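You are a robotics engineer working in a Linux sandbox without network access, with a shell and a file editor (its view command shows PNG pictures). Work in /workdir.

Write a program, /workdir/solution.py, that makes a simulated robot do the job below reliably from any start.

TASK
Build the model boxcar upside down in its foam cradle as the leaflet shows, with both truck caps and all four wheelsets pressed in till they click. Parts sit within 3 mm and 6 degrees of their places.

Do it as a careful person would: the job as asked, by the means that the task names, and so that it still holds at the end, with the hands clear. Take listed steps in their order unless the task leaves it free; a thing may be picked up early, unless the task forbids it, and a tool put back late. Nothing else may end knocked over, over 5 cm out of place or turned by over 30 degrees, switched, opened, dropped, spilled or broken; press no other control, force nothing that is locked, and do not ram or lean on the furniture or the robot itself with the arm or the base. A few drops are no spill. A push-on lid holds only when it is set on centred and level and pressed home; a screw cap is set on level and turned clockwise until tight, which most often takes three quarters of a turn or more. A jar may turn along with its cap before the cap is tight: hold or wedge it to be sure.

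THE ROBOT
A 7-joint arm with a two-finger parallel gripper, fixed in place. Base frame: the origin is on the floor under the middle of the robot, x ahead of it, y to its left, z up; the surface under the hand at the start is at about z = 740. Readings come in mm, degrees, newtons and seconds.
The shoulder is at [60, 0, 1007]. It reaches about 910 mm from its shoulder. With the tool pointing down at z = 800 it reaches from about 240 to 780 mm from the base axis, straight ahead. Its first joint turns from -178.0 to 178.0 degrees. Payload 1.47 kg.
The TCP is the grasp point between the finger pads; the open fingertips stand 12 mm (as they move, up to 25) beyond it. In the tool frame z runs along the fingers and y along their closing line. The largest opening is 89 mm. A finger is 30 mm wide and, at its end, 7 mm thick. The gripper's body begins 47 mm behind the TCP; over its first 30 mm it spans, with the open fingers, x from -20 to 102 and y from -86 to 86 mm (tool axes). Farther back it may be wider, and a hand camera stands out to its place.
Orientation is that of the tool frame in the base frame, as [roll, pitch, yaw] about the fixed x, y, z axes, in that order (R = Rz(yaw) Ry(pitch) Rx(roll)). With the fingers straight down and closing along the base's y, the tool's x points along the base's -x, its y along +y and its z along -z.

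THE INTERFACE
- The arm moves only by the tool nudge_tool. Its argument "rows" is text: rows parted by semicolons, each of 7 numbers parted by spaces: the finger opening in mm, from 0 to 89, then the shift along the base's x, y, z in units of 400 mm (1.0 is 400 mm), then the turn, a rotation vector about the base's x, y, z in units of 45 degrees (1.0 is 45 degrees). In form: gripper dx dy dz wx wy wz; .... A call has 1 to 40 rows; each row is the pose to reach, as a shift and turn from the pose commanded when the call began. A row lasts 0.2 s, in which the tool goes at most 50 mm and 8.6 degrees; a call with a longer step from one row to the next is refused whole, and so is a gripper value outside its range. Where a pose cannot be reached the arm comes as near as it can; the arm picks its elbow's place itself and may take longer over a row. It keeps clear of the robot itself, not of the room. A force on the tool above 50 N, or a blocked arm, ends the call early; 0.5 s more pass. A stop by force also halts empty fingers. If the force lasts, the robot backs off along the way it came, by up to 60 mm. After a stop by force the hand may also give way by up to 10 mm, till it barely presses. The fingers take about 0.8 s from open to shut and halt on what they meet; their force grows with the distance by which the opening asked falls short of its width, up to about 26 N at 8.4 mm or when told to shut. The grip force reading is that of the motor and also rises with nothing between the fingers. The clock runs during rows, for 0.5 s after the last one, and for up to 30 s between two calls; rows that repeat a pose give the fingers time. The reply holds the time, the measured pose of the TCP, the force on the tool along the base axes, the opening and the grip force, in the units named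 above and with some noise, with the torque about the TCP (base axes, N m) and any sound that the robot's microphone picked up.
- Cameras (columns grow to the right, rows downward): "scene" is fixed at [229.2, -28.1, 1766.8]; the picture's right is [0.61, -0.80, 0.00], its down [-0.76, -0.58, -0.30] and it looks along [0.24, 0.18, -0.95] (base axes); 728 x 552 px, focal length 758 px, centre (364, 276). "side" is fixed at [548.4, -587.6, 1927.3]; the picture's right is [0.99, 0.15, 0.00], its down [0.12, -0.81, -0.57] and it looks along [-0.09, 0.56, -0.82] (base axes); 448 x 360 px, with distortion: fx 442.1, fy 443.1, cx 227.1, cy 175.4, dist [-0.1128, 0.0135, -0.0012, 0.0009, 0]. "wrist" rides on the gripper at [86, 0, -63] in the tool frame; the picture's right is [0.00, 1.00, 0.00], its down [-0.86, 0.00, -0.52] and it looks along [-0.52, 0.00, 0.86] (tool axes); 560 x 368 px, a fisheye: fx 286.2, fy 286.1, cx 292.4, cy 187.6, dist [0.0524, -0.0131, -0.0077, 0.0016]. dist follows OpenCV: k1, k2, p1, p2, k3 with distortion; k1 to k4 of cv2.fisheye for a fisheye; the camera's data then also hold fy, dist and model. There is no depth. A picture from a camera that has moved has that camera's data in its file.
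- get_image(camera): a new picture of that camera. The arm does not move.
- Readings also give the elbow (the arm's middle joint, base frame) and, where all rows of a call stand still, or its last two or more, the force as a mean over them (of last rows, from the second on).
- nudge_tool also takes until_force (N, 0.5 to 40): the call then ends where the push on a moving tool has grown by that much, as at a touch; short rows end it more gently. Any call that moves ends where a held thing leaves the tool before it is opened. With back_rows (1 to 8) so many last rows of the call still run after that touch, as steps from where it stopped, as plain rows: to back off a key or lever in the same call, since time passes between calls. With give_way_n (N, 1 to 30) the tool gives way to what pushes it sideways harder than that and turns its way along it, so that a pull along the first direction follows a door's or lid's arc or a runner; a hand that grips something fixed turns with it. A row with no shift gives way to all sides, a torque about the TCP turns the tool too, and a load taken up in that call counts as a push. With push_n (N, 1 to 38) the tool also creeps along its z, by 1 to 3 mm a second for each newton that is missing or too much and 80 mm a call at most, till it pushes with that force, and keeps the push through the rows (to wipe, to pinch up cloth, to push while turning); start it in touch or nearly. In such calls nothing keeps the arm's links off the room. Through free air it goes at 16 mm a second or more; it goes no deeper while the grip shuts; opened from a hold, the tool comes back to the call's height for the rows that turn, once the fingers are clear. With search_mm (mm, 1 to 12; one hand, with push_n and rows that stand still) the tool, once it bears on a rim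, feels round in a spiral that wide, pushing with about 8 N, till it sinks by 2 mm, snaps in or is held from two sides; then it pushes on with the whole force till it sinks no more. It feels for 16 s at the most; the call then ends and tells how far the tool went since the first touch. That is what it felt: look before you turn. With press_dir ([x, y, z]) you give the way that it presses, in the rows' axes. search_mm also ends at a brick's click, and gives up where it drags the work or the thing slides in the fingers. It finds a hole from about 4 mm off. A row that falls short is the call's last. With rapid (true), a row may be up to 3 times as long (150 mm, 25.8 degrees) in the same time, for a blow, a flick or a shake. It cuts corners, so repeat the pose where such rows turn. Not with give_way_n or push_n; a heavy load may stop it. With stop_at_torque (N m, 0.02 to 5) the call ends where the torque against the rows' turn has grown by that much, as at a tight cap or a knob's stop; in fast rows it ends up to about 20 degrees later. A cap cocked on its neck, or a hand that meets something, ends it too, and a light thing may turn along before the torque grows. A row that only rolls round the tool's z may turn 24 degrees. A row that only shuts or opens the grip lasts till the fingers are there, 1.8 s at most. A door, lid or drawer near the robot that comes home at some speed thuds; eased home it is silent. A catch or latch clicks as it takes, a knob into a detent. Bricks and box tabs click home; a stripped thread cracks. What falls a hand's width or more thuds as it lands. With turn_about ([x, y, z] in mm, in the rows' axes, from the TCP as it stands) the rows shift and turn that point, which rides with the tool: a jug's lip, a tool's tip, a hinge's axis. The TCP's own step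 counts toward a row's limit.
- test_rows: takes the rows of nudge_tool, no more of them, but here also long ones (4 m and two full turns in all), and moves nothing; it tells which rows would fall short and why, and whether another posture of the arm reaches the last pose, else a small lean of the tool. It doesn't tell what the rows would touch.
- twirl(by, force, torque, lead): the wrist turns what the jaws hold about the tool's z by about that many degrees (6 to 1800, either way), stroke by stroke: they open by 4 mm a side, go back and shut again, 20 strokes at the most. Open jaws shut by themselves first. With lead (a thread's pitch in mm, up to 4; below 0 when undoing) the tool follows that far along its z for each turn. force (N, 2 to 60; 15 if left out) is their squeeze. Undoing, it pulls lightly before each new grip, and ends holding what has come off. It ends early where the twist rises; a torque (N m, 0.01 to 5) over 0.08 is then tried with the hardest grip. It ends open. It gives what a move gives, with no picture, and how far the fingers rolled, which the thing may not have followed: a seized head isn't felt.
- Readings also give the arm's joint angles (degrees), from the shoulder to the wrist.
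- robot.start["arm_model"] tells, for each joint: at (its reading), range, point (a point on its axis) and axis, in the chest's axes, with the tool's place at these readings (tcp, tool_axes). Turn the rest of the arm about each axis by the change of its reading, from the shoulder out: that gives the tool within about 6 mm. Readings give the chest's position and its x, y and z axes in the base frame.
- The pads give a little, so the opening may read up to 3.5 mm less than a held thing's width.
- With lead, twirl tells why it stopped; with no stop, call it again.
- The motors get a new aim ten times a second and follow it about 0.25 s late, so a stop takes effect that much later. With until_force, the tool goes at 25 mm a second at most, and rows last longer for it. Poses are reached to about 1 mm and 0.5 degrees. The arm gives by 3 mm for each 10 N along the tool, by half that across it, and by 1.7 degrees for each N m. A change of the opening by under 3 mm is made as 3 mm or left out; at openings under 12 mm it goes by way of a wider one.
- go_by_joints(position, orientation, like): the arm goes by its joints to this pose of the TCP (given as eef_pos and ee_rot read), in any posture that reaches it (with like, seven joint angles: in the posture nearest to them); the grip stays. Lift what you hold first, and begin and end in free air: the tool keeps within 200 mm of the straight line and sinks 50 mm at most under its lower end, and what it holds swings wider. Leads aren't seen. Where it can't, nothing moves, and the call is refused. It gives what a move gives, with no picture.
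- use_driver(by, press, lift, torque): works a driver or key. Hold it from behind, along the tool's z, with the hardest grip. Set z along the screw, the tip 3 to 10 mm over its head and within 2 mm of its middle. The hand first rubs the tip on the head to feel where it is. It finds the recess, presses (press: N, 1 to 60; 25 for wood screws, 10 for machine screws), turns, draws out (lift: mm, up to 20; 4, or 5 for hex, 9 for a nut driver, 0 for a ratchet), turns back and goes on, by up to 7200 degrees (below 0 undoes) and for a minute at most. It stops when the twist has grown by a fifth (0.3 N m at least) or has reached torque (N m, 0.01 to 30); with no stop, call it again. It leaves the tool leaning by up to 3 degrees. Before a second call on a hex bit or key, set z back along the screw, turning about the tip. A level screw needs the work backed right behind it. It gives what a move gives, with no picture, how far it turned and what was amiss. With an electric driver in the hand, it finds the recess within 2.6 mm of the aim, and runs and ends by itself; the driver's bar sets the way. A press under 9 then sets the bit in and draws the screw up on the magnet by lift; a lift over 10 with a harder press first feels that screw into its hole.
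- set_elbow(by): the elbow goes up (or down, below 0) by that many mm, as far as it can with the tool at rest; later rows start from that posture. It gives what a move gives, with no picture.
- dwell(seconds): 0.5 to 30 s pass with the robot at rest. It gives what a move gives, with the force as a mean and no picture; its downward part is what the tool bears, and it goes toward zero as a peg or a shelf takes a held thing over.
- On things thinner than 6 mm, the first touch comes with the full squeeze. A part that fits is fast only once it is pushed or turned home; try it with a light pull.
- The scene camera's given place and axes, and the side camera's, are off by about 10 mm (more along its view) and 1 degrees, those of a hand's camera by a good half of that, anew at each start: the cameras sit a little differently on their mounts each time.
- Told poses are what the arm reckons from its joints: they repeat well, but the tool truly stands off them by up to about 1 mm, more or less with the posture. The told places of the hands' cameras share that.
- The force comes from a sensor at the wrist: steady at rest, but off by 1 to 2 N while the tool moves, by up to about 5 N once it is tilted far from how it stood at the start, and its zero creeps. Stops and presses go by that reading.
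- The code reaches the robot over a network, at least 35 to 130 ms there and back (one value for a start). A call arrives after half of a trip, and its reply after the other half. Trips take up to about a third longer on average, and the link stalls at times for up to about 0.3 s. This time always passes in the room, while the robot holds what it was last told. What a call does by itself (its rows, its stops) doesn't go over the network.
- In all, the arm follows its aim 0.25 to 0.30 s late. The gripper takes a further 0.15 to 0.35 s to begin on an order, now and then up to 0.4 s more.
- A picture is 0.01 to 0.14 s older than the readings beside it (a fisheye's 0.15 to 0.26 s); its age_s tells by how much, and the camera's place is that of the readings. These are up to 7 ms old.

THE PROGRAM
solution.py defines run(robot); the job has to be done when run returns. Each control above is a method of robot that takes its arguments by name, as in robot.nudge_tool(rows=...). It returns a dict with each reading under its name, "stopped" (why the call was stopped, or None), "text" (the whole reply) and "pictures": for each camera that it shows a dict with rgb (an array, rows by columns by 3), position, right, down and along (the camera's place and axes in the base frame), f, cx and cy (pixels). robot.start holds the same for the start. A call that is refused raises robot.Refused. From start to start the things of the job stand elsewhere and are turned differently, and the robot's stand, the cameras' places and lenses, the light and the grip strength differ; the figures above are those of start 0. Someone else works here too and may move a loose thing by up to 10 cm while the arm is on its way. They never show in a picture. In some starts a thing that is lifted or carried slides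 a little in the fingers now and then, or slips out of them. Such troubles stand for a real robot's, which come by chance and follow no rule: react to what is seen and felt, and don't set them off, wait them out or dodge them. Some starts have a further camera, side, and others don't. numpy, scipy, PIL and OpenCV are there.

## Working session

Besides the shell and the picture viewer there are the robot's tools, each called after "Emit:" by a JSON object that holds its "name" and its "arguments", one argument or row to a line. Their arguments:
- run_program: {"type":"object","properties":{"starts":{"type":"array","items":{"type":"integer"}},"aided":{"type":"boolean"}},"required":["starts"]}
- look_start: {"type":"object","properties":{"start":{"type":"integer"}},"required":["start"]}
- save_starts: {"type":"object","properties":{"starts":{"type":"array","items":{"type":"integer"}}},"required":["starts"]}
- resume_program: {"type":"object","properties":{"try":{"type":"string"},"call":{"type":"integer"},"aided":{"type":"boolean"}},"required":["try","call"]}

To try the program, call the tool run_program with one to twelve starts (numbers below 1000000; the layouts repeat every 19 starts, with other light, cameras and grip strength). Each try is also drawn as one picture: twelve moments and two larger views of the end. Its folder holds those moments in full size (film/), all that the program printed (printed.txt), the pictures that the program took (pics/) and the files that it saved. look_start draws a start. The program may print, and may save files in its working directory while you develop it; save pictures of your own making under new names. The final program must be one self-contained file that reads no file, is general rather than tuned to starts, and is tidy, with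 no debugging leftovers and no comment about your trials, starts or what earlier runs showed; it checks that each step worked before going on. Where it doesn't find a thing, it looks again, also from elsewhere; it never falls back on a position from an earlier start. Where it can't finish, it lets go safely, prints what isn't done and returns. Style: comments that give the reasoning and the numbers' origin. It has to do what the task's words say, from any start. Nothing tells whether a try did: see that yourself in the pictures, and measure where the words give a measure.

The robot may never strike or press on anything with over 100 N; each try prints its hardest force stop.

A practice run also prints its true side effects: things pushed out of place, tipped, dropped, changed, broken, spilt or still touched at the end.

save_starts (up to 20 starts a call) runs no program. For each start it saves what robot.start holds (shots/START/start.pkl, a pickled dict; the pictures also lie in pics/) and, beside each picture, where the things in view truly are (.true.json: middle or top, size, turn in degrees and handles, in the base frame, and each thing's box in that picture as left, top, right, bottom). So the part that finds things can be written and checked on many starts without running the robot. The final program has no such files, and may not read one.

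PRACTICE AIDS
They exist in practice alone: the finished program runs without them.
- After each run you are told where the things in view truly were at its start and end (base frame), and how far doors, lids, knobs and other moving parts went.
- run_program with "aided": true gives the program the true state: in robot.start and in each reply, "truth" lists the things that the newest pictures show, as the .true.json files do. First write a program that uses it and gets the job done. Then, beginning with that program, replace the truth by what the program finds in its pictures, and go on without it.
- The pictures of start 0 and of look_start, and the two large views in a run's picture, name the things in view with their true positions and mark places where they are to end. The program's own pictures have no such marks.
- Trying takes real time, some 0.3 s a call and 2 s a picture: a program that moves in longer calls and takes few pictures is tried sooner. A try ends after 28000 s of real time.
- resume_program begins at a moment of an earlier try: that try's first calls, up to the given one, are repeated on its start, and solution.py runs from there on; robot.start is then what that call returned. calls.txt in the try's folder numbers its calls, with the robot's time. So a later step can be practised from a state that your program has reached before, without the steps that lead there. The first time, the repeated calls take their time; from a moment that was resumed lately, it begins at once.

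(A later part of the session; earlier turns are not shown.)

```bash
cd /workdir && ls && wc -l src/*.py && cat mk.sh && ls runs | tail -20
```

```text
__pycache__
_lib.py
cal0.pkl
det.pkl
dev.py
g.pkl
lay.py
m1.py
m2.py
m3.py
m4.py
m5.py
m6.py
m7.py
map.py
mk.sh
mont.py
pics
runs
shots
solution.py
src
start0
state.py
t_body.py
t_det.py
t_det2.py
t_det3.py
t_grasp.py
t_leaf.py
t_leaf2.py
t_leaf3.py
t_plan.py
truth.py
v
    79 src/a_geom.py
   148 src/b_shape.py
   103 src/c_parts.py
   193 src/d_fit.py
   103 src/e_room.py
   114 src/f_arm.py
   183 src/g_pilot.py
   267 src/h_find.py
    90 src/i_grasp.py
    81 src/j_survey.py
   361 src/k_build.py
    28 src/x1.py
    38 src/x2.py
    41 src/x3.py
    31 src/xbase.py
    28 src/y1.py
    26 src/y2.py
    45 src/y3.py
    20 src/y4.py
    13 src/y5.py
    10 src/y_state.py
    28 src/z_log.py
  2030 total
#!/bin/bash
# usage: mk.sh main...   builds solution.py from the modules
cd /workdir
cat src/[a-k]_*.py $(for m in "$@"; do echo src/$m.py; done) > solution.py && python -m py_compile solution.py && wc -l solution.py
006_start0
006_start10
007_start20
007_start21
007_start22
007_start24
007_start27
007_start28
007_start31
007_start32
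007_start34
007_start35
008_start15
009_start15
010_start15
011_start15
012_start38
012_start40
012_start43
012_start53
```

```bash
cd /workdir && cat src/a_geom.py src/b_shape.py src/c_parts.py
```

```text
import copy
import functools
import itertools
import re

import cv2
import numpy as np
from scipy.spatial.transform import Rotation


# ---------------------------------------------------------------- poses
# A pose is a 4 x 4 matrix, in mm. Angles are in degrees.

UP = np.array([0.0, 0.0, 1.0])


def pose(place=(0, 0, 0), turn=None):
    T = np.eye(4)
    T[:3, 3] = place
    if turn is not None:
        T[:3, :3] = turn
    return T


def spin(axis, degrees):
    return Rotation.from_euler(axis, degrees, degrees=True).as_matrix()


def flat(x=0.0, y=0.0, z=0.0, yaw=0.0):
    return pose((x, y, z), spin("z", yaw))


def inv(T):
    return pose(-T[:3, :3].T @ T[:3, 3], T[:3, :3].T)


def apply(T, points):
    return np.asarray(points, float) @ T[:3, :3].T + T[:3, 3]


def shifted(T, by):
    return pose(T[:3, 3] + by, T[:3, :3])


def twist(six):
    """The pose for a shift and a rotation vector."""
    return pose(six[:3], Rotation.from_rotvec(six[3:], degrees=True).as_matrix())


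def untwist(T):
    return np.r_[T[:3, 3], Rotation.from_matrix(T[:3, :3]).as_rotvec(degrees=True)]


def yaw_of(T):
    return np.degrees(np.arctan2(T[1, 0], T[0, 0]))


def lean_of(T):
    """The angle between a pose's z axis and the vertical."""
    return np.degrees(np.arccos(np.clip(T[2, 2], -1, 1)))


def wrap(angle, period=360.0):
    return (angle + period / 2) % period - period / 2


def norm(v):
    return np.linalg.norm(v, axis=-1)


def unit(v):
    return v / np.maximum(norm(v), 1e-9)[..., None]


def downward(heading):
    """The tool's axes with the fingers straight down and the camera towards this heading."""
    return spin("z", heading) @ np.diag([1.0, -1.0, -1.0])


# ---------------------------------------------------------------- shapes

class Solid:
    """Outlines (the first is the outer one, the rest are holes), extruded along an axis.

    An outline is a circle (a, b, radius) or an anticlockwise list of corners, in the two
    other axes. With marked_ends, the ends count as edges also where they meet another solid.
    """

    SKIN = 0.04  # edge points stand off by this much, so that a solid doesn't hide its own edges

    def __init__(self, outlines, axis, lo, hi, marked_ends=False):
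        self.outlines, self.lo, self.hi = outlines, min(lo, hi), max(lo, hi)
        self.marked_ends = marked_ends
        self.axes = np.eye(3)[[k for k in range(3) if k != axis] + [axis]]
        loops = []
        for k, outline in enumerate(outlines):
            if np.ndim(outline) == 1:
                t = np.linspace(0, 2 * np.pi, 24, endpoint=False)
                radius = outline[2] / (np.cos(np.pi / 24) if k else 1)
                outline = np.c_[np.cos(t), np.sin(t)] * radius + outline[:2]
            loops.append(np.array(outline, float))
        self.tails = np.vstack(loops)
        self.sides = np.vstack([np.roll(loop, -1, 0) - loop for loop in loops])
        self.corners = np.array([np.r_[c, h] for c in loops[0] for h in (lo, hi)]) @ self.axes

    def covers(self, q):
        """Which plane points lie within the outlines (even-odd rule)."""
        t = (q[:, 1:] - self.tails[:, 1]) / np.where(self.sides[:, 1] == 0, 1e-12, self.sides[:, 1])
        crossed = (t >= 0) & (t < 1) & (q[:, :1] < self.tails[:, 0] + t * self.sides[:, 0])
        return crossed.sum(1) % 2 == 1

    def contains(self, points):
        q = points @ self.axes.T
        return (q[:, 2] > self.lo) & (q[:, 2] < self.hi) & self.covers(q[:, :2] + 1e-7)

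    def hides(self, points, eye):
        """For which points the line of sight from the eye passes through this solid."""
        p = points @ self.axes.T
        d = self.axes @ eye - p
        d[d == 0] = 1e-9
        t0 = (np.r_[self.tails.min(0), self.lo] - p) / d
        t1 = (np.r_[self.tails.max(0), self.hi] - p) / d
        enter = np.maximum(np.minimum(t0, t1).max(1), 0)
        leave = np.minimum(np.maximum(t0, t1).min(1), 1)
        hit = leave > enter
        if hit.any():
            q = (p + d * enter[:, None])[hit, :2] + 1e-7
            run = (d * (leave - enter)[:, None])[hit, :2]
            gap = self.tails - q[:, None]
            det = run[:, :1] * self.sides[:, 1] - run[:, 1:] * self.sides[:, 0]
            det[det == 0] = 1e-12
            s = (gap[..., 0] * self.sides[:, 1] - gap[..., 1] * self.sides[:, 0]) / det
            t = (gap[..., 0] * run[:, 1:] - gap[..., 1] * run[:, :1]) / det
            cuts = ((s > 0) & (s < 1) & (t >= 0) & (t <= 1)).any(1)
            hit[hit] = cuts | self.covers(q + run / 2)
        return hit

    def heights(self, spacing):
        n = max(1, int((self.hi - self.lo) / spacing + 0.37))
        return self.lo + (self.hi - self.lo) * (np.arange(n) + 0.5) / n

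    def edges(self, spacing):
        """Rows of (point, direction, normal of one face, normal of the other) along the edges."""
        rows = []
        for k, outline in enumerate(self.outlines):
            sign = -1 if k else 1
            if np.ndim(outline) == 1:
                n = max(16, int(2 * np.pi * outline[2] / spacing))
                t = (np.arange(n) + 0.5) * 2 * np.pi / n
                rim = [(outline[:2] + outline[2] * o, sign * o) for o in np.c_[np.cos(t), np.sin(t)]]
            else:
                corners = np.array(outline, float)
                sides = np.roll(corners, -1, 0) - corners
                outs = sign * unit(sides[:, ::-1] * [1, -1])
                rim = []
                for corner, side, out, before in zip(corners, sides, outs, np.roll(outs, 1, 0)):
                    n = int(norm(side) / spacing + 0.37)
                    rim += [(corner + side * (i + 0.5) / n, out) for i in range(n)]
                    if before @ side < -0.3 * norm(side):
                        rows += [(np.r_[corner, h], UP, np.r_[before, 0], np.r_[out, 0])
                                 for h in self.heights(spacing)]
            for (q, out), (h, way) in itertools.product(rim, ((self.lo, -1), (self.hi, 1))):
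                if self.marked_ends:
                    h -= way * 3 * self.SKIN
                rows.append((np.r_[q, h], np.r_[-out[1], out[0], 0], np.r_[out, 0], way * UP))
        return np.array(rows) @ self.axes

    def flanks(self, eye, spacing):
        """Rows as from edges, along the two lines where a round solid turns away from the eye."""
        outline = self.outlines[0]
        if np.ndim(outline) != 1:
            return np.zeros((0, 4, 3))
        to_eye = (self.axes @ eye)[:2] - outline[:2]
        if norm(to_eye) < 1.5 * outline[2]:
            return np.zeros((0, 4, 3))
        rows = []
        for way in (-1, 1):
            t = np.arctan2(to_eye[1], to_eye[0]) + way * np.arccos(outline[2] / norm(to_eye))
            out, round_ = np.array([np.cos(t), np.sin(t), 0]), np.array([-np.sin(t), np.cos(t), 0])
            rows += [(np.r_[outline[:2], h] + outline[2] * out, UP, out + 0.1 * round_, out - 0.1 * round_)
                     for h in self.heights(spacing)]
        return np.array(rows) @ self.axes


def box(x0, x1, y0, y1, z0, z1):
    (x0, x1), (y0, y1) = sorted((x0, x1)), sorted((y0, y1))
    return Solid([[(x0, y0), (x1, y0), (x1, y1), (x0, y1)]], 2, z0, z1)


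def oblong(x, y):
    return [(-x, -y), (x, -y), (x, y), (-x, y)]


class Shape:
    """A rigid thing made of solids. The blanks only hide things: they have no edges to be matched."""

    def __init__(self, solids, spacing=1.2, blanks=()):
        self.solids, self.spacing, self.blanks = solids, spacing, list(blanks)
        self.corners = np.vstack([s.corners for s in solids + self.blanks])
        kept = [np.zeros((0, 4, 3))]
        for solid in solids:
            rows = solid.edges(spacing)
            seam = np.zeros(len(rows), bool)
            for other, (a, b) in itertools.product(solids + self.blanks, ((2, 3), (3, 2))):
                if other is not solid:
                    seam |= other.contains(rows[:, 0] + Solid.SKIN * (2 * rows[:, a] - rows[:, b]))
            kept.append(rows[~seam])
        self.rows = np.vstack(kept)

    def hides(self, points, eye):
        hidden = np.zeros(len(points), bool)
        for solid in self.solids + self.blanks:
            hidden |= solid.hides(points, eye)
        return hidden

    def all_edges(self, eye):
        return np.vstack([self.rows] + [s.flanks(eye, self.spacing) for s in self.solids])

    def seen_edges(self, eye):
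        """The edge rows in sight of the eye, and which of them are outline rather than crease."""
        rows = self.all_edges(eye)
        facing = np.einsum("nkj,nj->nk", rows[:, 2:], eye - rows[:, 0]) > 0
        seen = facing.any(1)
        seen[seen] = ~self.hides(rows[seen, 0] + Solid.SKIN * (rows[seen, 2] + rows[seen, 3]), eye)
        return rows[seen], ~facing[seen].all(1), np.flatnonzero(seen)


# ---------------------------------------------------------------- the kit
# All sizes are in mm and were measured by fitting these shapes to close-up pictures. A part's
# frame has z up as the part is to be fitted, with the origin on its underside (a wheelset: its axle).

POST, PIN = 80.0, 30.0      # the tall posts and the short pins, from the body's middle
POST_HEIGHT = 19.0
BODY_HEIGHT = 64.0          # the body's upper face over the table
PLATE, RING, BOLSTER = 3.7, 3.3, 5.0  # thicknesses of what is stacked on a post
SLOT, AXLE = 18.0, 11.0     # a seated axle, in its truck's frame
SIDES = (-1, 1)


def mirrored(half):
    return half + [(-a, b) for a, b in half[::-1]]


BODY = Shape([box(-114, 114, -28, 28, -36, 0)]
             + [Solid([(s * POST, 0, 3.5)], 2, 0, POST_HEIGHT - 0.4) for s in SIDES]
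             + [Solid([(s * PIN, 0, 2.5)], 2, 0, 5) for s in SIDES],
             spacing=1.5, blanks=[box(-122, 122, -36, 36, -BODY_HEIGHT, -35.99)])

SIDE_FRAME = mirrored([(12.2, 0), (25, 5), (24.5, 16), (21.2, 16), (20.1, 14.4), (20.1, 9.7),
                       (16.1, 9.7), (16.1, 14.4), (15, 16)])

KNUCKLE = [(34.4, -6), (41.5, -6), (41.5, -3.7), (39.2, -3.7), (39.2, 2.1), (43.3, 2.1), (43.3, -1.9),
           (46, -1.9), (46, 6), (34.4, 6)]


class Grip:
    """A place on a part where the pads can take it: the hand's turns there, and the part's width.

    The fingertips go down to the point's z, or to the floor at the lowest; the faces reach up to top.
    """

    def __init__(self, point, floor, top, width, turns=(0, 180)):
        self.point, self.floor, self.top, self.width, self.turns = np.array(point, float), floor, top, width, turns


class Kind:
    """A kind of part: how many there are, its shape, its period of symmetry about z, its grips.

    It is fitted with the first of these grips.
    """

    def __init__(self, name, count, shape, period, grips):
        self.name, self.count, self.shape, self.period, self.grips = name, count, shape, period, grips
        self.low, self.high = shape.corners.min(0), shape.corners.max(0)
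        self.middle = (self.low + self.high) / 2

    def bulk(self):
        return np.prod((self.high - self.low)[:2])


WEIGHT = Kind(
    "steel weight", 1,
    Shape([Solid([oblong(43, 11), (PIN, 0, 3), (-PIN, 0, 3)], 2, 0, 9)]), 180,
    [Grip((x, 0, 2), 0.5, 9, 22) for x in (0, -25, 25)])
UNDERFRAME = Kind(
    "underframe", 1,
    Shape([Solid([oblong(113.7, 23), (POST, 0, 4), (-POST, 0, 4)], 2, 0, PLATE), box(-48.2, 48.2, -15, 15, PLATE, 13)]
          + [box(a * 104.7, a * 113.7, b * 4.6, b * 7.5, PLATE, 7) for a in SIDES for b in SIDES], spacing=1.5), 180,
    [Grip((x, 0, 6), 4.3, 13, 30) for x in (0, -28, 28)])
COUPLER = Kind(
    "coupler", 2,
    Shape([Solid([(0, 0, 8.5), (0, 0, 3.9)], 2, 0, RING), box(7, 34.4, -4, 4, 0, RING),
           Solid([KNUCKLE], 2, 0, 10)], spacing=0.8), 360,
    [Grip((0, 0, 0.5), 0.5, RING, 17), Grip((38, 0, 2), 0.5, 10, 12), Grip((18.75, 0, 0.5), 0.5, RING, 54.5, (90, 270))])
TRUCK = Kind(
    "truck frame", 2,
    Shape([Solid([oblong(7, 20), (0, 0, 4)], 2, 0, BOLSTER)]
          + [Solid([SIDE_FRAME], 1, s * 20, s * 24) for s in SIDES], spacing=0.8), 180,
    [Grip((0, 0, 5), 0.5, 16, 48), Grip((0, 0, 0.8), 0.5, BOLSTER, 14, (90, 270))]
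    + [Grip((0, s * 22, 7), 6, 16, 4) for s in SIDES])
CAP = Kind(
    "truck cap", 2, Shape([Solid([(0, 0, 7)], 2, 0, 10.7)], spacing=0.8), 0,
    [Grip((0, 0, 3), 0.5, 10.7, 14, range(0, 360, 15))])
WHEELSET = Kind(
    "wheelset", 4,
    Shape([Solid([(0, 0, 2.25)], 1, -14.75, 14.75, marked_ends=True)]
          + [Solid([(0, 0, radius)], 1, s * a, s * b) for s in SIDES
             for radius, a, b in ((10.5, 14.75, 15.75), (9.5, 15.75, 18.7), (1.4, 18.7, 25))], spacing=0.8), 180,
    [Grip((0, 0, 3.3), 3.3, 9.5, 37.4)] + [Grip((0, s * 8, -7), -10, 1, 21, (90, 270)) for s in SIDES])
HOLDER = Kind("wheelset holder", 1, Shape([box(-88, 88, -26, 26, 0, 7)], spacing=2), 180, [])
KINDS = (UNDERFRAME, TRUCK, WEIGHT, COUPLER, WHEELSET, CAP, HOLDER)


def tip_length(opening):
    """How far the fingertips stand beyond the TCP: they swing on 55 mm links (checked by touch)."""
    return np.sqrt(55.0**2 - (opening / 2 - 9.0) ** 2) - 29.8


# A finger's outline from its tip up: (from, to, thickness behind the pad's face).
FINGER = ((0, 18, 7), (18, 38, 14), (38, 54, 22), (52, 80, 42))


@functools.lru_cache(None)
def finger_screen(opening):
    """What the fingers hide from the hand's camera, a millimetre too large all round."""
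    tip, y = tip_length(opening), opening / 2
    return Shape([], blanks=[box(-16.5, 16.5, s * (y - 0.5), s * (y + thick + 1), tip - top, tip - foot + 1)
                             for s in SIDES for foot, top, thick in FINGER])
```

```bash
cd /workdir && cat src/d_fit.py src/e_room.py src/f_arm.py
```

```text
# ---------------------------------------------------------------- fitting shapes to pictures

class Guess:
    """A pose to be fitted, with the spread of what is known beforehand (mm and degrees, own axes)."""

    def __init__(self, T, spread):
        self.T, self.prior, self.spread = T.copy(), T.copy(), np.array(spread, float)


def told_pose(picture):
    axes = np.c_[picture["right"], picture["down"], picture["along"]]
    return pose(picture["position"], Rotation.from_matrix(axes).as_matrix())


class View:
    """A picture with its lens, the tool's pose and the opening of the fingers at that moment."""

    def __init__(self, picture, tool, mount, opening=None):
        self.rgb = np.asarray(picture["rgb"], np.float32)[..., :3]
        self.focal = np.array([picture["f"], picture.get("fy", picture["f"])])
        self.centre = np.array([picture["cx"], picture["cy"]])
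        self.fisheye = picture.get("model") == "fisheye"
        self.dist = np.array(picture.get("dist", np.zeros(5)), float)
        self.tool, self.mount, self.opening = tool, mount, opening
        self.slack = Guess(np.eye(4), [1e-4] * 6)
        self.tones = cv2.GaussianBlur(np.sqrt(self.rgb + 8) * 16, (0, 0), 0.5)

    def tensor(self):
        """The structure tensor: the local means of gx gx, gx gy and gy gy, over all colours."""
        gx, gy = (cv2.Sobel(self.tones, -1, *order) / 8 for order in ((1, 0), (0, 1)))
        return cv2.GaussianBlur(np.dstack([(a * b).sum(-1) for a, b in ((gx, gx), (gx, gy), (gy, gy))]), (0, 0), 1)

    def camera(self):
        return self.tool @ self.slack.T @ self.mount.T

    def project(self, points):
        """Pixels for points in the camera's frame."""
        x, z, k = points[..., :2], points[..., 2:], self.dist
        if self.fisheye:
            t = np.arctan2(norm(x)[..., None], z)
            q = unit(x) * t * (1 + k[0] * t**2 + k[1] * t**4 + k[2] * t**6 + k[3] * t**8)
        else:
            q = x / np.maximum(z, 1e-3)
            r2 = np.minimum(norm(q)[..., None] ** 2, 2.0)
            q = q * (1 + k[0] * r2 + k[1] * r2**2 + k[4] * r2**3)
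        return q * self.focal + self.centre

    def pixels(self, points):
        """Pixels for points in the base frame."""
        return self.project(apply(inv(self.camera()), points))

    def framed(self, uv, margin=3):
        height, width = self.rgb.shape[:2]
        inside = (uv >= margin).all(-1) & (uv <= np.array([width, height]) - 1 - margin).all(-1)
        # The fisheye's corners are black from about 1.05 focal lengths out.
        return inside & (norm((uv - self.centre) / self.focal) < 1.0)


def sample(image, uv):
    """Bilinear samples of a picture at an array of pixels."""
    x = np.clip(uv[..., 0], 0, image.shape[1] - 1.001)
    y = np.clip(uv[..., 1], 0, image.shape[0] - 1.001)
    i, j = y.astype(int), x.astype(int)
    a, b = (y - i)[..., None], (x - j)[..., None]
    return ((image[i, j] * (1 - b) + image[i, j + 1] * b) * (1 - a)
            + (image[i + 1, j] * (1 - b) + image[i + 1, j + 1] * b) * a)


def sharpness(tensor, normals, grain):
    """How much of the change in the picture runs along these normals, 0 to 1; little if it is faint."""
    (xx, xy, yy), (x, y) = np.moveaxis(tensor, -1, 0), np.moveaxis(normals, -1, 0)
    return (xx * x * x + 2 * xy * x * y + yy * y * y) / (xx + yy + grain)


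class Sighting:
    """One shape in one view. Its guess is in the tool's frame if it is held, else in the base frame.

    The screens are other sightings in that view which may stand in front of it.
    """

    def __init__(self, view, shape, guess, held=False, screens=()):
        self.view, self.shape, self.guess, self.held, self.screens = view, shape, guess, held, list(screens)

    def in_camera(self):
        camera = self.view.mount.T if self.held else self.view.camera()
        return inv(camera) @ self.guess.T

    def outline(self):
        """Finds the edge points in sight, their pixels, and the outward normals in the picture."""
        view, T = self.view, self.in_camera()
        rows, outer, self.index = self.shape.seen_edges(inv(T)[:3, 3])
        points = apply(T, rows[:, 0])
        uv = view.project(points)
        seen = view.framed(uv) & (points[:, 2] > 10)
        screens = [(s.shape, s.in_camera()) for s in self.screens]
        if view.opening is not None:
            screens.append((finger_screen(round(view.opening)), inv(view.mount.T)))
        for shape, S in screens:
            seen[seen] = ~shape.hides(apply(inv(S), points[seen]), inv(S)[:3, 3])
        rows, points, self.uv = rows[seen], points[seen], uv[seen]
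        self.points, self.outer, self.index = rows[:, 0], outer[seen], self.index[seen]
        along = view.project(points + 0.1 * rows[:, 1] @ T[:3, :3].T) - self.uv
        outward = view.project(points + 0.1 * (rows[:, 2] + rows[:, 3]) @ T[:3, :3].T) - self.uv
        self.normals = unit(along[:, ::-1] * [1, -1])
        self.normals *= np.where((self.normals * outward).sum(1) < 0, -1, 1)[:, None]
        # Points that crowd on one pixel (far or foreshortened edges) share a single vote.
        self.share = np.minimum(1.0, norm(along) * 10 * self.shape.spacing / 2)
        return self

    def contrast(self, steps):
        """The change of colour per pixel across each edge point, at these distances from it."""
        uv = self.uv[:, None] + self.normals[:, None] * steps[:, None]
        across = self.normals[:, None] * 0.5
        along = across[..., ::-1] * [2, -2]
        change = sum(sample(self.view.tones, uv + k * along + across)
                     - sample(self.view.tones, uv + k * along - across) for k in (-1, 0, 1))
        return norm(change) / 3

    def match(self, reach):
        """Pairs each edge point with the likeliest edge in the picture within so many pixels."""
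        self.outline()
        steps = np.arange(-np.ceil(reach) - 1, np.ceil(reach) + 1.1, 0.5)
        c = self.contrast(steps)
        peaks = (c[:, 1:-1] >= c[:, :-2]) & (c[:, 1:-1] > c[:, 2:])
        k = 1 + np.argmax(peaks * np.sqrt(c[:, 1:-1]) * np.exp(-(steps[1:-1] / reach) ** 2), axis=1)
        i = np.arange(len(k))
        before, peak, after = c[i, k - 1], c[i, k], c[i, k + 1]
        self.gaps = steps[k] + 0.25 * np.clip((after - before) / (2 * peak - before - after + 1e-6), -1, 1)
        self.targets = self.uv + self.normals * self.gaps[:, None]
        # Grain and soft shadows change by up to 3 levels a pixel, true edges by 6 and more.
        self.strength = peaks.any(1) * peak**4 / (peak**4 + 5.0**4)
        self.weights = self.strength * self.share * np.where(self.outer, 1.0, 0.3)

    def equations(self, scale):
        """The residuals, their robust weights, and their slopes by each guess that they depend on."""
        view, T = self.view, self.in_camera()
        points = apply(T, self.points)
        uv = view.project(points)
        residuals = ((self.targets - uv) * self.normals).sum(1)
        slope = np.stack([((view.project(points + 0.01 * e) - uv) * self.normals).sum(1) * 100
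                          for e in np.eye(3)], axis=1)

        def by_twist(frame):
            g = slope @ frame[:3, :3]
            return np.c_[g, np.radians(np.cross(apply(inv(frame), points), g))]

        slopes = {self.guess: by_twist(T), view.mount: -by_twist(np.eye(4))}
        if not self.held:
            slopes[view.slack] = -by_twist(inv(view.mount.T))
        return residuals, self.weights / (1 + (residuals / scale) ** 2) ** 2, slopes

    def hunt(self, moves):
        """Moves the guess by the one of these moves that puts the most of the outline on edges."""
        if not len(self.outline().points):
            return
        T, moves = self.in_camera(), np.array(moves)
        every = len(self.points) // 150 + 1
        points = np.einsum("nij,mj->nmi", (T @ moves)[:, :3], np.c_[self.points, np.ones(len(self.points))][::every])
        tensor = cv2.remap(self.view.tensor, self.view.project(points).astype(np.float32), None, cv2.INTER_LINEAR)
        votes = (self.share * np.where(self.outer, 1.0, 0.3))[::every]
        scores = sharpness(tensor, self.normals[::every], 20) ** 2 @ votes
        self.guess.T = self.guess.prior = self.guess.T @ moves[scores.argmax()]

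    def agreement(self):
        """The share of the outline that lies within about a pixel of an edge in the picture."""
        self.match(1.5)
        votes = self.share * self.outer
        return (votes * self.strength * np.exp(-self.gaps**2 / 2)).sum() / max(votes.sum(), 8.0)


def fit(sightings, guesses, reaches=(5, 3, 2, 1.5, 1.5)):
    """Moves the guesses till the shapes lie on their edges: Gauss-Newton with a shrinking search."""
    at = {g: slice(6 * k, 6 * k + 6) for k, g in enumerate(guesses)}
    for reach in reaches:
        for sighting in sightings:
            sighting.match(reach)
        for _ in range(3):
            H = np.diag(np.concatenate([g.spread**-2.0 for g in guesses]))
            b = H @ np.concatenate([untwist(inv(g.T) @ g.prior) for g in guesses])
            for sighting in sightings:
                residuals, weights, slopes = sighting.equations(0.8 * reach)
                slopes = {g: J for g, J in slopes.items() if g in at}
                for g, J in slopes.items():
                    b[at[g]] += J.T @ (weights * residuals)
                    for h, K in slopes.items():
                        H[at[g], at[h]] += J.T @ (K * weights[:, None])
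            step = np.linalg.solve(H, b)
            for g in guesses:
                g.T = g.T @ twist(step[at[g]])
    return np.sqrt(np.diag(np.linalg.inv(H))).reshape(-1, 6)


# ---------------------------------------------------------------- clearance
# A block is a box in space, as four rows: its middle and its three half edges.

def block(x0, x1, y0, y1, z0, z1):
    low, high = np.array([x0, y0, z0], float), np.array([x1, y1, z1], float)
    return np.vstack([(low + high) / 2, np.diag(abs(high - low) / 2)])


def placed(T, blocks):
    moved = np.reshape(blocks, (-1, 4, 3)) @ T[:3, :3].T
    moved[:, 0] += T[:3, 3]
    return moved


def bounds(solid):
    return block(*np.c_[solid.corners.min(0), solid.corners.max(0)].ravel())


@functools.lru_cache(None)
def blocks_of(shape):
    return np.array([bounds(solid) for solid in shape.solids])


def parting(a, b, axes):
    """The widest gap between blocks a and b along any of these axes; below 0 where they overlap."""
    def along(rows):
        return abs(axes @ np.swapaxes(rows, -1, -2)).sum(-1)

    gaps = along(a[..., :1, :] - b[..., :1, :]) - along(a[..., 1:, :]) - along(b[..., 1:, :])
    return np.where(norm(axes) > 0.5, gaps, -np.inf).max(-1)


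def clearance(moving, standing, enough=25.0):
    """The least gap between two sets of blocks, by the separating axis test."""
    near = parting(moving[:, None], standing[None], unit(standing[None, :, 1:])) < enough
    if not near.any():
        return enough
    a, b = (blocks[k] for blocks, k in zip((moving, standing), np.nonzero(near)))
    A, B = unit(a[:, 1:]), unit(b[:, 1:])
    across = np.cross(A[:, :, None], B[:, None]).reshape(-1, 9, 3)
    across = unit(across) * (norm(across) > 1e-3)[..., None]
    return min(enough, parting(a, b, np.concatenate([A, B, across], axis=1)).min())


SHOULDER = np.array([60.0, 0.0, 1007.0])


def wrist_frame(tool):
    """The frame of the wrist's bend, with x towards the shoulder: 247 mm up the tool and 76 mm off it."""
    back = -tool[:3, 2]
    foot = tool[:3, 3] + 247 * back
    inward = unit(SHOULDER - foot - back * ((SHOULDER - foot) @ back))
    return pose(foot + 76 * inward, np.c_[inward, np.cross(back, inward), back])


def in_reach(tool):
    """The upper arm and the forearm span 649 mm when straight; both ends of their range are avoided."""
    return 150 < norm(wrist_frame(tool)[:3, 3] - SHOULDER) < 636


def finger_blocks(opening):
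    tip, y = tip_length(opening), opening / 2
    return np.array([block(-15, 15, s * y, s * (y + thick), tip - top, tip - foot)
                     for s in SIDES for foot, top, thick in FINGER])


def hand_blocks(tool, opening):
    """The fingers, the palm, the camera, the last joint and the housing of the wrist's bend.

    The first are known well. The rest, measured from afar, have 4 mm and more to spare.
    """
    hand = [block(-24, 24, -58, 58, -77, -45), block(-44, 44, -61, 61, -150, -77),
            block(0, 105, -24, 24, -100, -45), block(-52, 52, -52, 52, -300, -150)]
    return np.vstack([placed(tool, np.vstack([finger_blocks(opening), hand])),
                      placed(wrist_frame(tool), block(-60, 65, -65, 120, -60, 60))])


# The cradle is fixed to the bench, so the furniture is known once the body has been found. The
# bench's frame lies on the table under the body's middle, with x along the body to the right and
# y towards the wall. Each block has about 5 mm to spare.
TABLE_LOW, TABLE_HIGH = np.array([-395.0, -214.0]), np.array([430.0, 207.0])
CRADLE = np.array([block(-126, 126, -40, 40, 0, 29), block(-115, 115, -29, 29, 0, BODY_HEIGHT)]
                  + [block(s * POST - 4, s * POST + 4, -4, 4, 0, BODY_HEIGHT + POST_HEIGHT) for s in SIDES])
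FURNITURE = np.array([
    block(-900, 1200, 202, 400, -700, 1200),  # wall
    block(-900, -410, -215, 400, -700, 1200),  # shelving on the left
    block(429, 700, -43, 2, 0, 90), block(429, 700, 28, 75, 0, 118),  # bridge piers on the right
    block(440, 700, -120, -70, 0, 66), block(478, 700, -214, -120, 0, 90),  # abutment, signal
    block(490, 1200, -70, 207, 0, 330)])  # the next kit with its leaflet
TABLE_TOP = block(-410, 1200, -214, 207, -60, -3)  # sunk by 3 mm, as fingertips may come right down

# The leaflet leans back by 18 degrees. Its frame lies on the middle of its foot, with z up the sheet.
LEAFLET_LEAN = pose(turn=spin("x", -18))
LEAFLET_WIDTH, LEAFLET_HEIGHT = 420.0, 305.0


def leaflet_blocks(foot, spare=4.0):
    """The sheet, and its prop behind it as four steps."""
    x = LEAFLET_WIDTH / 2 + spare
    prop = [block(-x, x, 23 * k + 25, 140, 0, 72 * k + 72) for k in range(4)]
    return np.vstack([placed(foot @ LEAFLET_LEAN, block(-x, x, -3, 30, 0, LEAFLET_HEIGHT + 4)), placed(foot, prop)])


# ---------------------------------------------------------------- the arm

class Trouble(Exception):
    """A step did not work; the text says why."""


def azimuth(tool):
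    x, y, _ = wrist_frame(tool)[:3, 3] - SHOULDER
    return np.degrees(np.arctan2(y, x))


def swing_and_heading(tool):
    """Splits the tool's turn into a heading, followed by a swing (a rotation vector) off the plumb."""
    axis = np.cross(-UP, tool[:3, 2])
    swing = unit(axis) * np.arctan2(norm(axis), -tool[2, 2])
    return swing, yaw_of(Rotation.from_rotvec(-swing).as_matrix() @ tool[:3, :3])


def wind(tool):
    """About what the last joint reads in this pose. It ends at 175 degrees either way."""
    return wrap(azimuth(tool) - swing_and_heading(tool)[1])


def stride(start, end, step, wound=None):
    """Poses from start (left out) to end, turning the way that keeps the last joint in its range."""
    (swing0, heading0), (swing1, heading1) = swing_and_heading(start), swing_and_heading(end)
    wind0 = wind(start) if wound is None else wound + wrap(wind(start) - wound)
    turn = wrap(azimuth(end) - azimuth(start)) + wind0 - wind(end)
    if abs(wrap(heading1 - heading0)) < 8:
        turn = wrap(heading1 - heading0)
    degrees = np.hypot(turn, np.degrees(norm(swing1 - swing0)))
    count = int(max(1, np.ceil(norm(end[:3, 3] - start[:3, 3]) / step), np.ceil(degrees / 7)))
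    return [pose(start[:3, 3] + t * (end - start)[:3, 3],
                 Rotation.from_rotvec(swing0 + t * (swing1 - swing0)).as_matrix() @ downward(heading0 + t * turn))
            for t in np.arange(1, count + 1) / count]


class Arm:
    """Moves in absolute poses. The robot's rows count from the pose last commanded, the aim."""

    def __init__(self, robot):
        self.robot, self.heard = robot, []
        self.note(robot.start)
        self.aim, self.opening = self.tool, min(89.0, self.width)
        self.told_mount = inv(self.tool) @ told_pose(robot.start["pictures"]["wrist"])
        self.mount = Guess(self.told_mount, [8, 8, 8, 0.6, 0.6, 0.6])

    def note(self, reply):
        self.tool = pose(reply["eef_pos"], Rotation.from_euler("xyz", reply["ee_rot"], degrees=True).as_matrix())
        self.width, self.stopped = reply["width"], reply["stopped"]
        self.wound, self.elbow = reply["joint angles"][6], np.array(reply["elbow"])
        self.heard += re.findall("snap|click|pop", str(reply.get("heard")))

    def rows(self, poses):
        rows, last = [], np.zeros(3)
        for T in poses:
            turn = Rotation.from_matrix(T[:3, :3] @ self.aim[:3, :3].T).as_rotvec(degrees=True)
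            # Past half a turn the rotation vector has to run on, not flip over.
            last = min(turn, turn - 360 * unit(turn), key=lambda vector: norm(vector - last))
            values = (self.opening, *(T[:3, 3] - self.aim[:3, 3]) / 400, *last / 45)
            rows.append(" ".join(f"{value:.6f}" for value in values))
        return "; ".join(rows)

    def can_follow(self, poses):
        every = len(poses) // 40 + 1
        return "would fall short" not in self.robot.test_rows(rows=self.rows(poses[::-every][::-1]))["text"]

    def follow(self, poses, **options):
        """Runs through the poses, a row each, and tells whether nothing ended that early."""
        for k in range(0, len(poses), 36):
            some = poses[k:k + 36]
            self.note(self.robot.nudge_tool(rows=self.rows(some), **options))
            start, self.aim = self.aim, some[-1]
            miss = untwist(inv(self.aim) @ self.tool)
            if "on the row's line" in str(self.stopped):
                # Such moves are straight, and the aim stays on their line, as far along as the tool got.
                way = unit((self.aim - start)[:3, 3])
                self.aim = shifted(self.aim, way * (way @ (self.tool - self.aim)[:3, 3]))
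                return False
            if self.stopped or norm(miss[:3]) > 4 or norm(miss[3:]) > 3:
                self.aim = self.tool
                return False
        return True

    def go(self, goal, step=30, rest=1, **options):
        return self.follow(stride(self.aim, goal, step, self.wound) + [goal] * rest, **options)

    def rise(self, height, step=15):
        return self.go(shifted(self.aim, height * UP), step)

    def feel(self, shift, force, step=1.0):
        """Shifts by this much at most, and tells whether it met that force on the way."""
        self.go(shifted(self.aim, shift), step, rest=0, until_force=force)
        return bool(self.stopped)

    def push(self, force, **options):
        """Pushes along the fingers with this force. The aim sinks meanwhile, by the arm's give."""
        self.note(self.robot.nudge_tool(rows=self.rows([self.aim] * 4), push_n=force, **options))

    def ease_off(self, height):
        """Rises from a push, and takes the aim afresh from where the arm then is."""
        self.note(self.robot.nudge_tool(rows=self.rows([shifted(self.aim, k * UP) for k in np.linspace(2, height, 8)]
                                                       + [shifted(self.aim, height * UP)] * 2)))
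        self.aim = self.tool

    def jaws(self, opening):
        self.opening = float(np.clip(opening, 0, 89))
        return self.follow([self.aim] * 3)

    def look(self):
        picture = self.robot.get_image(camera="wrist")["pictures"]["wrist"]
        return View(picture, told_pose(picture) @ inv(self.told_mount), self.mount, self.width)
```

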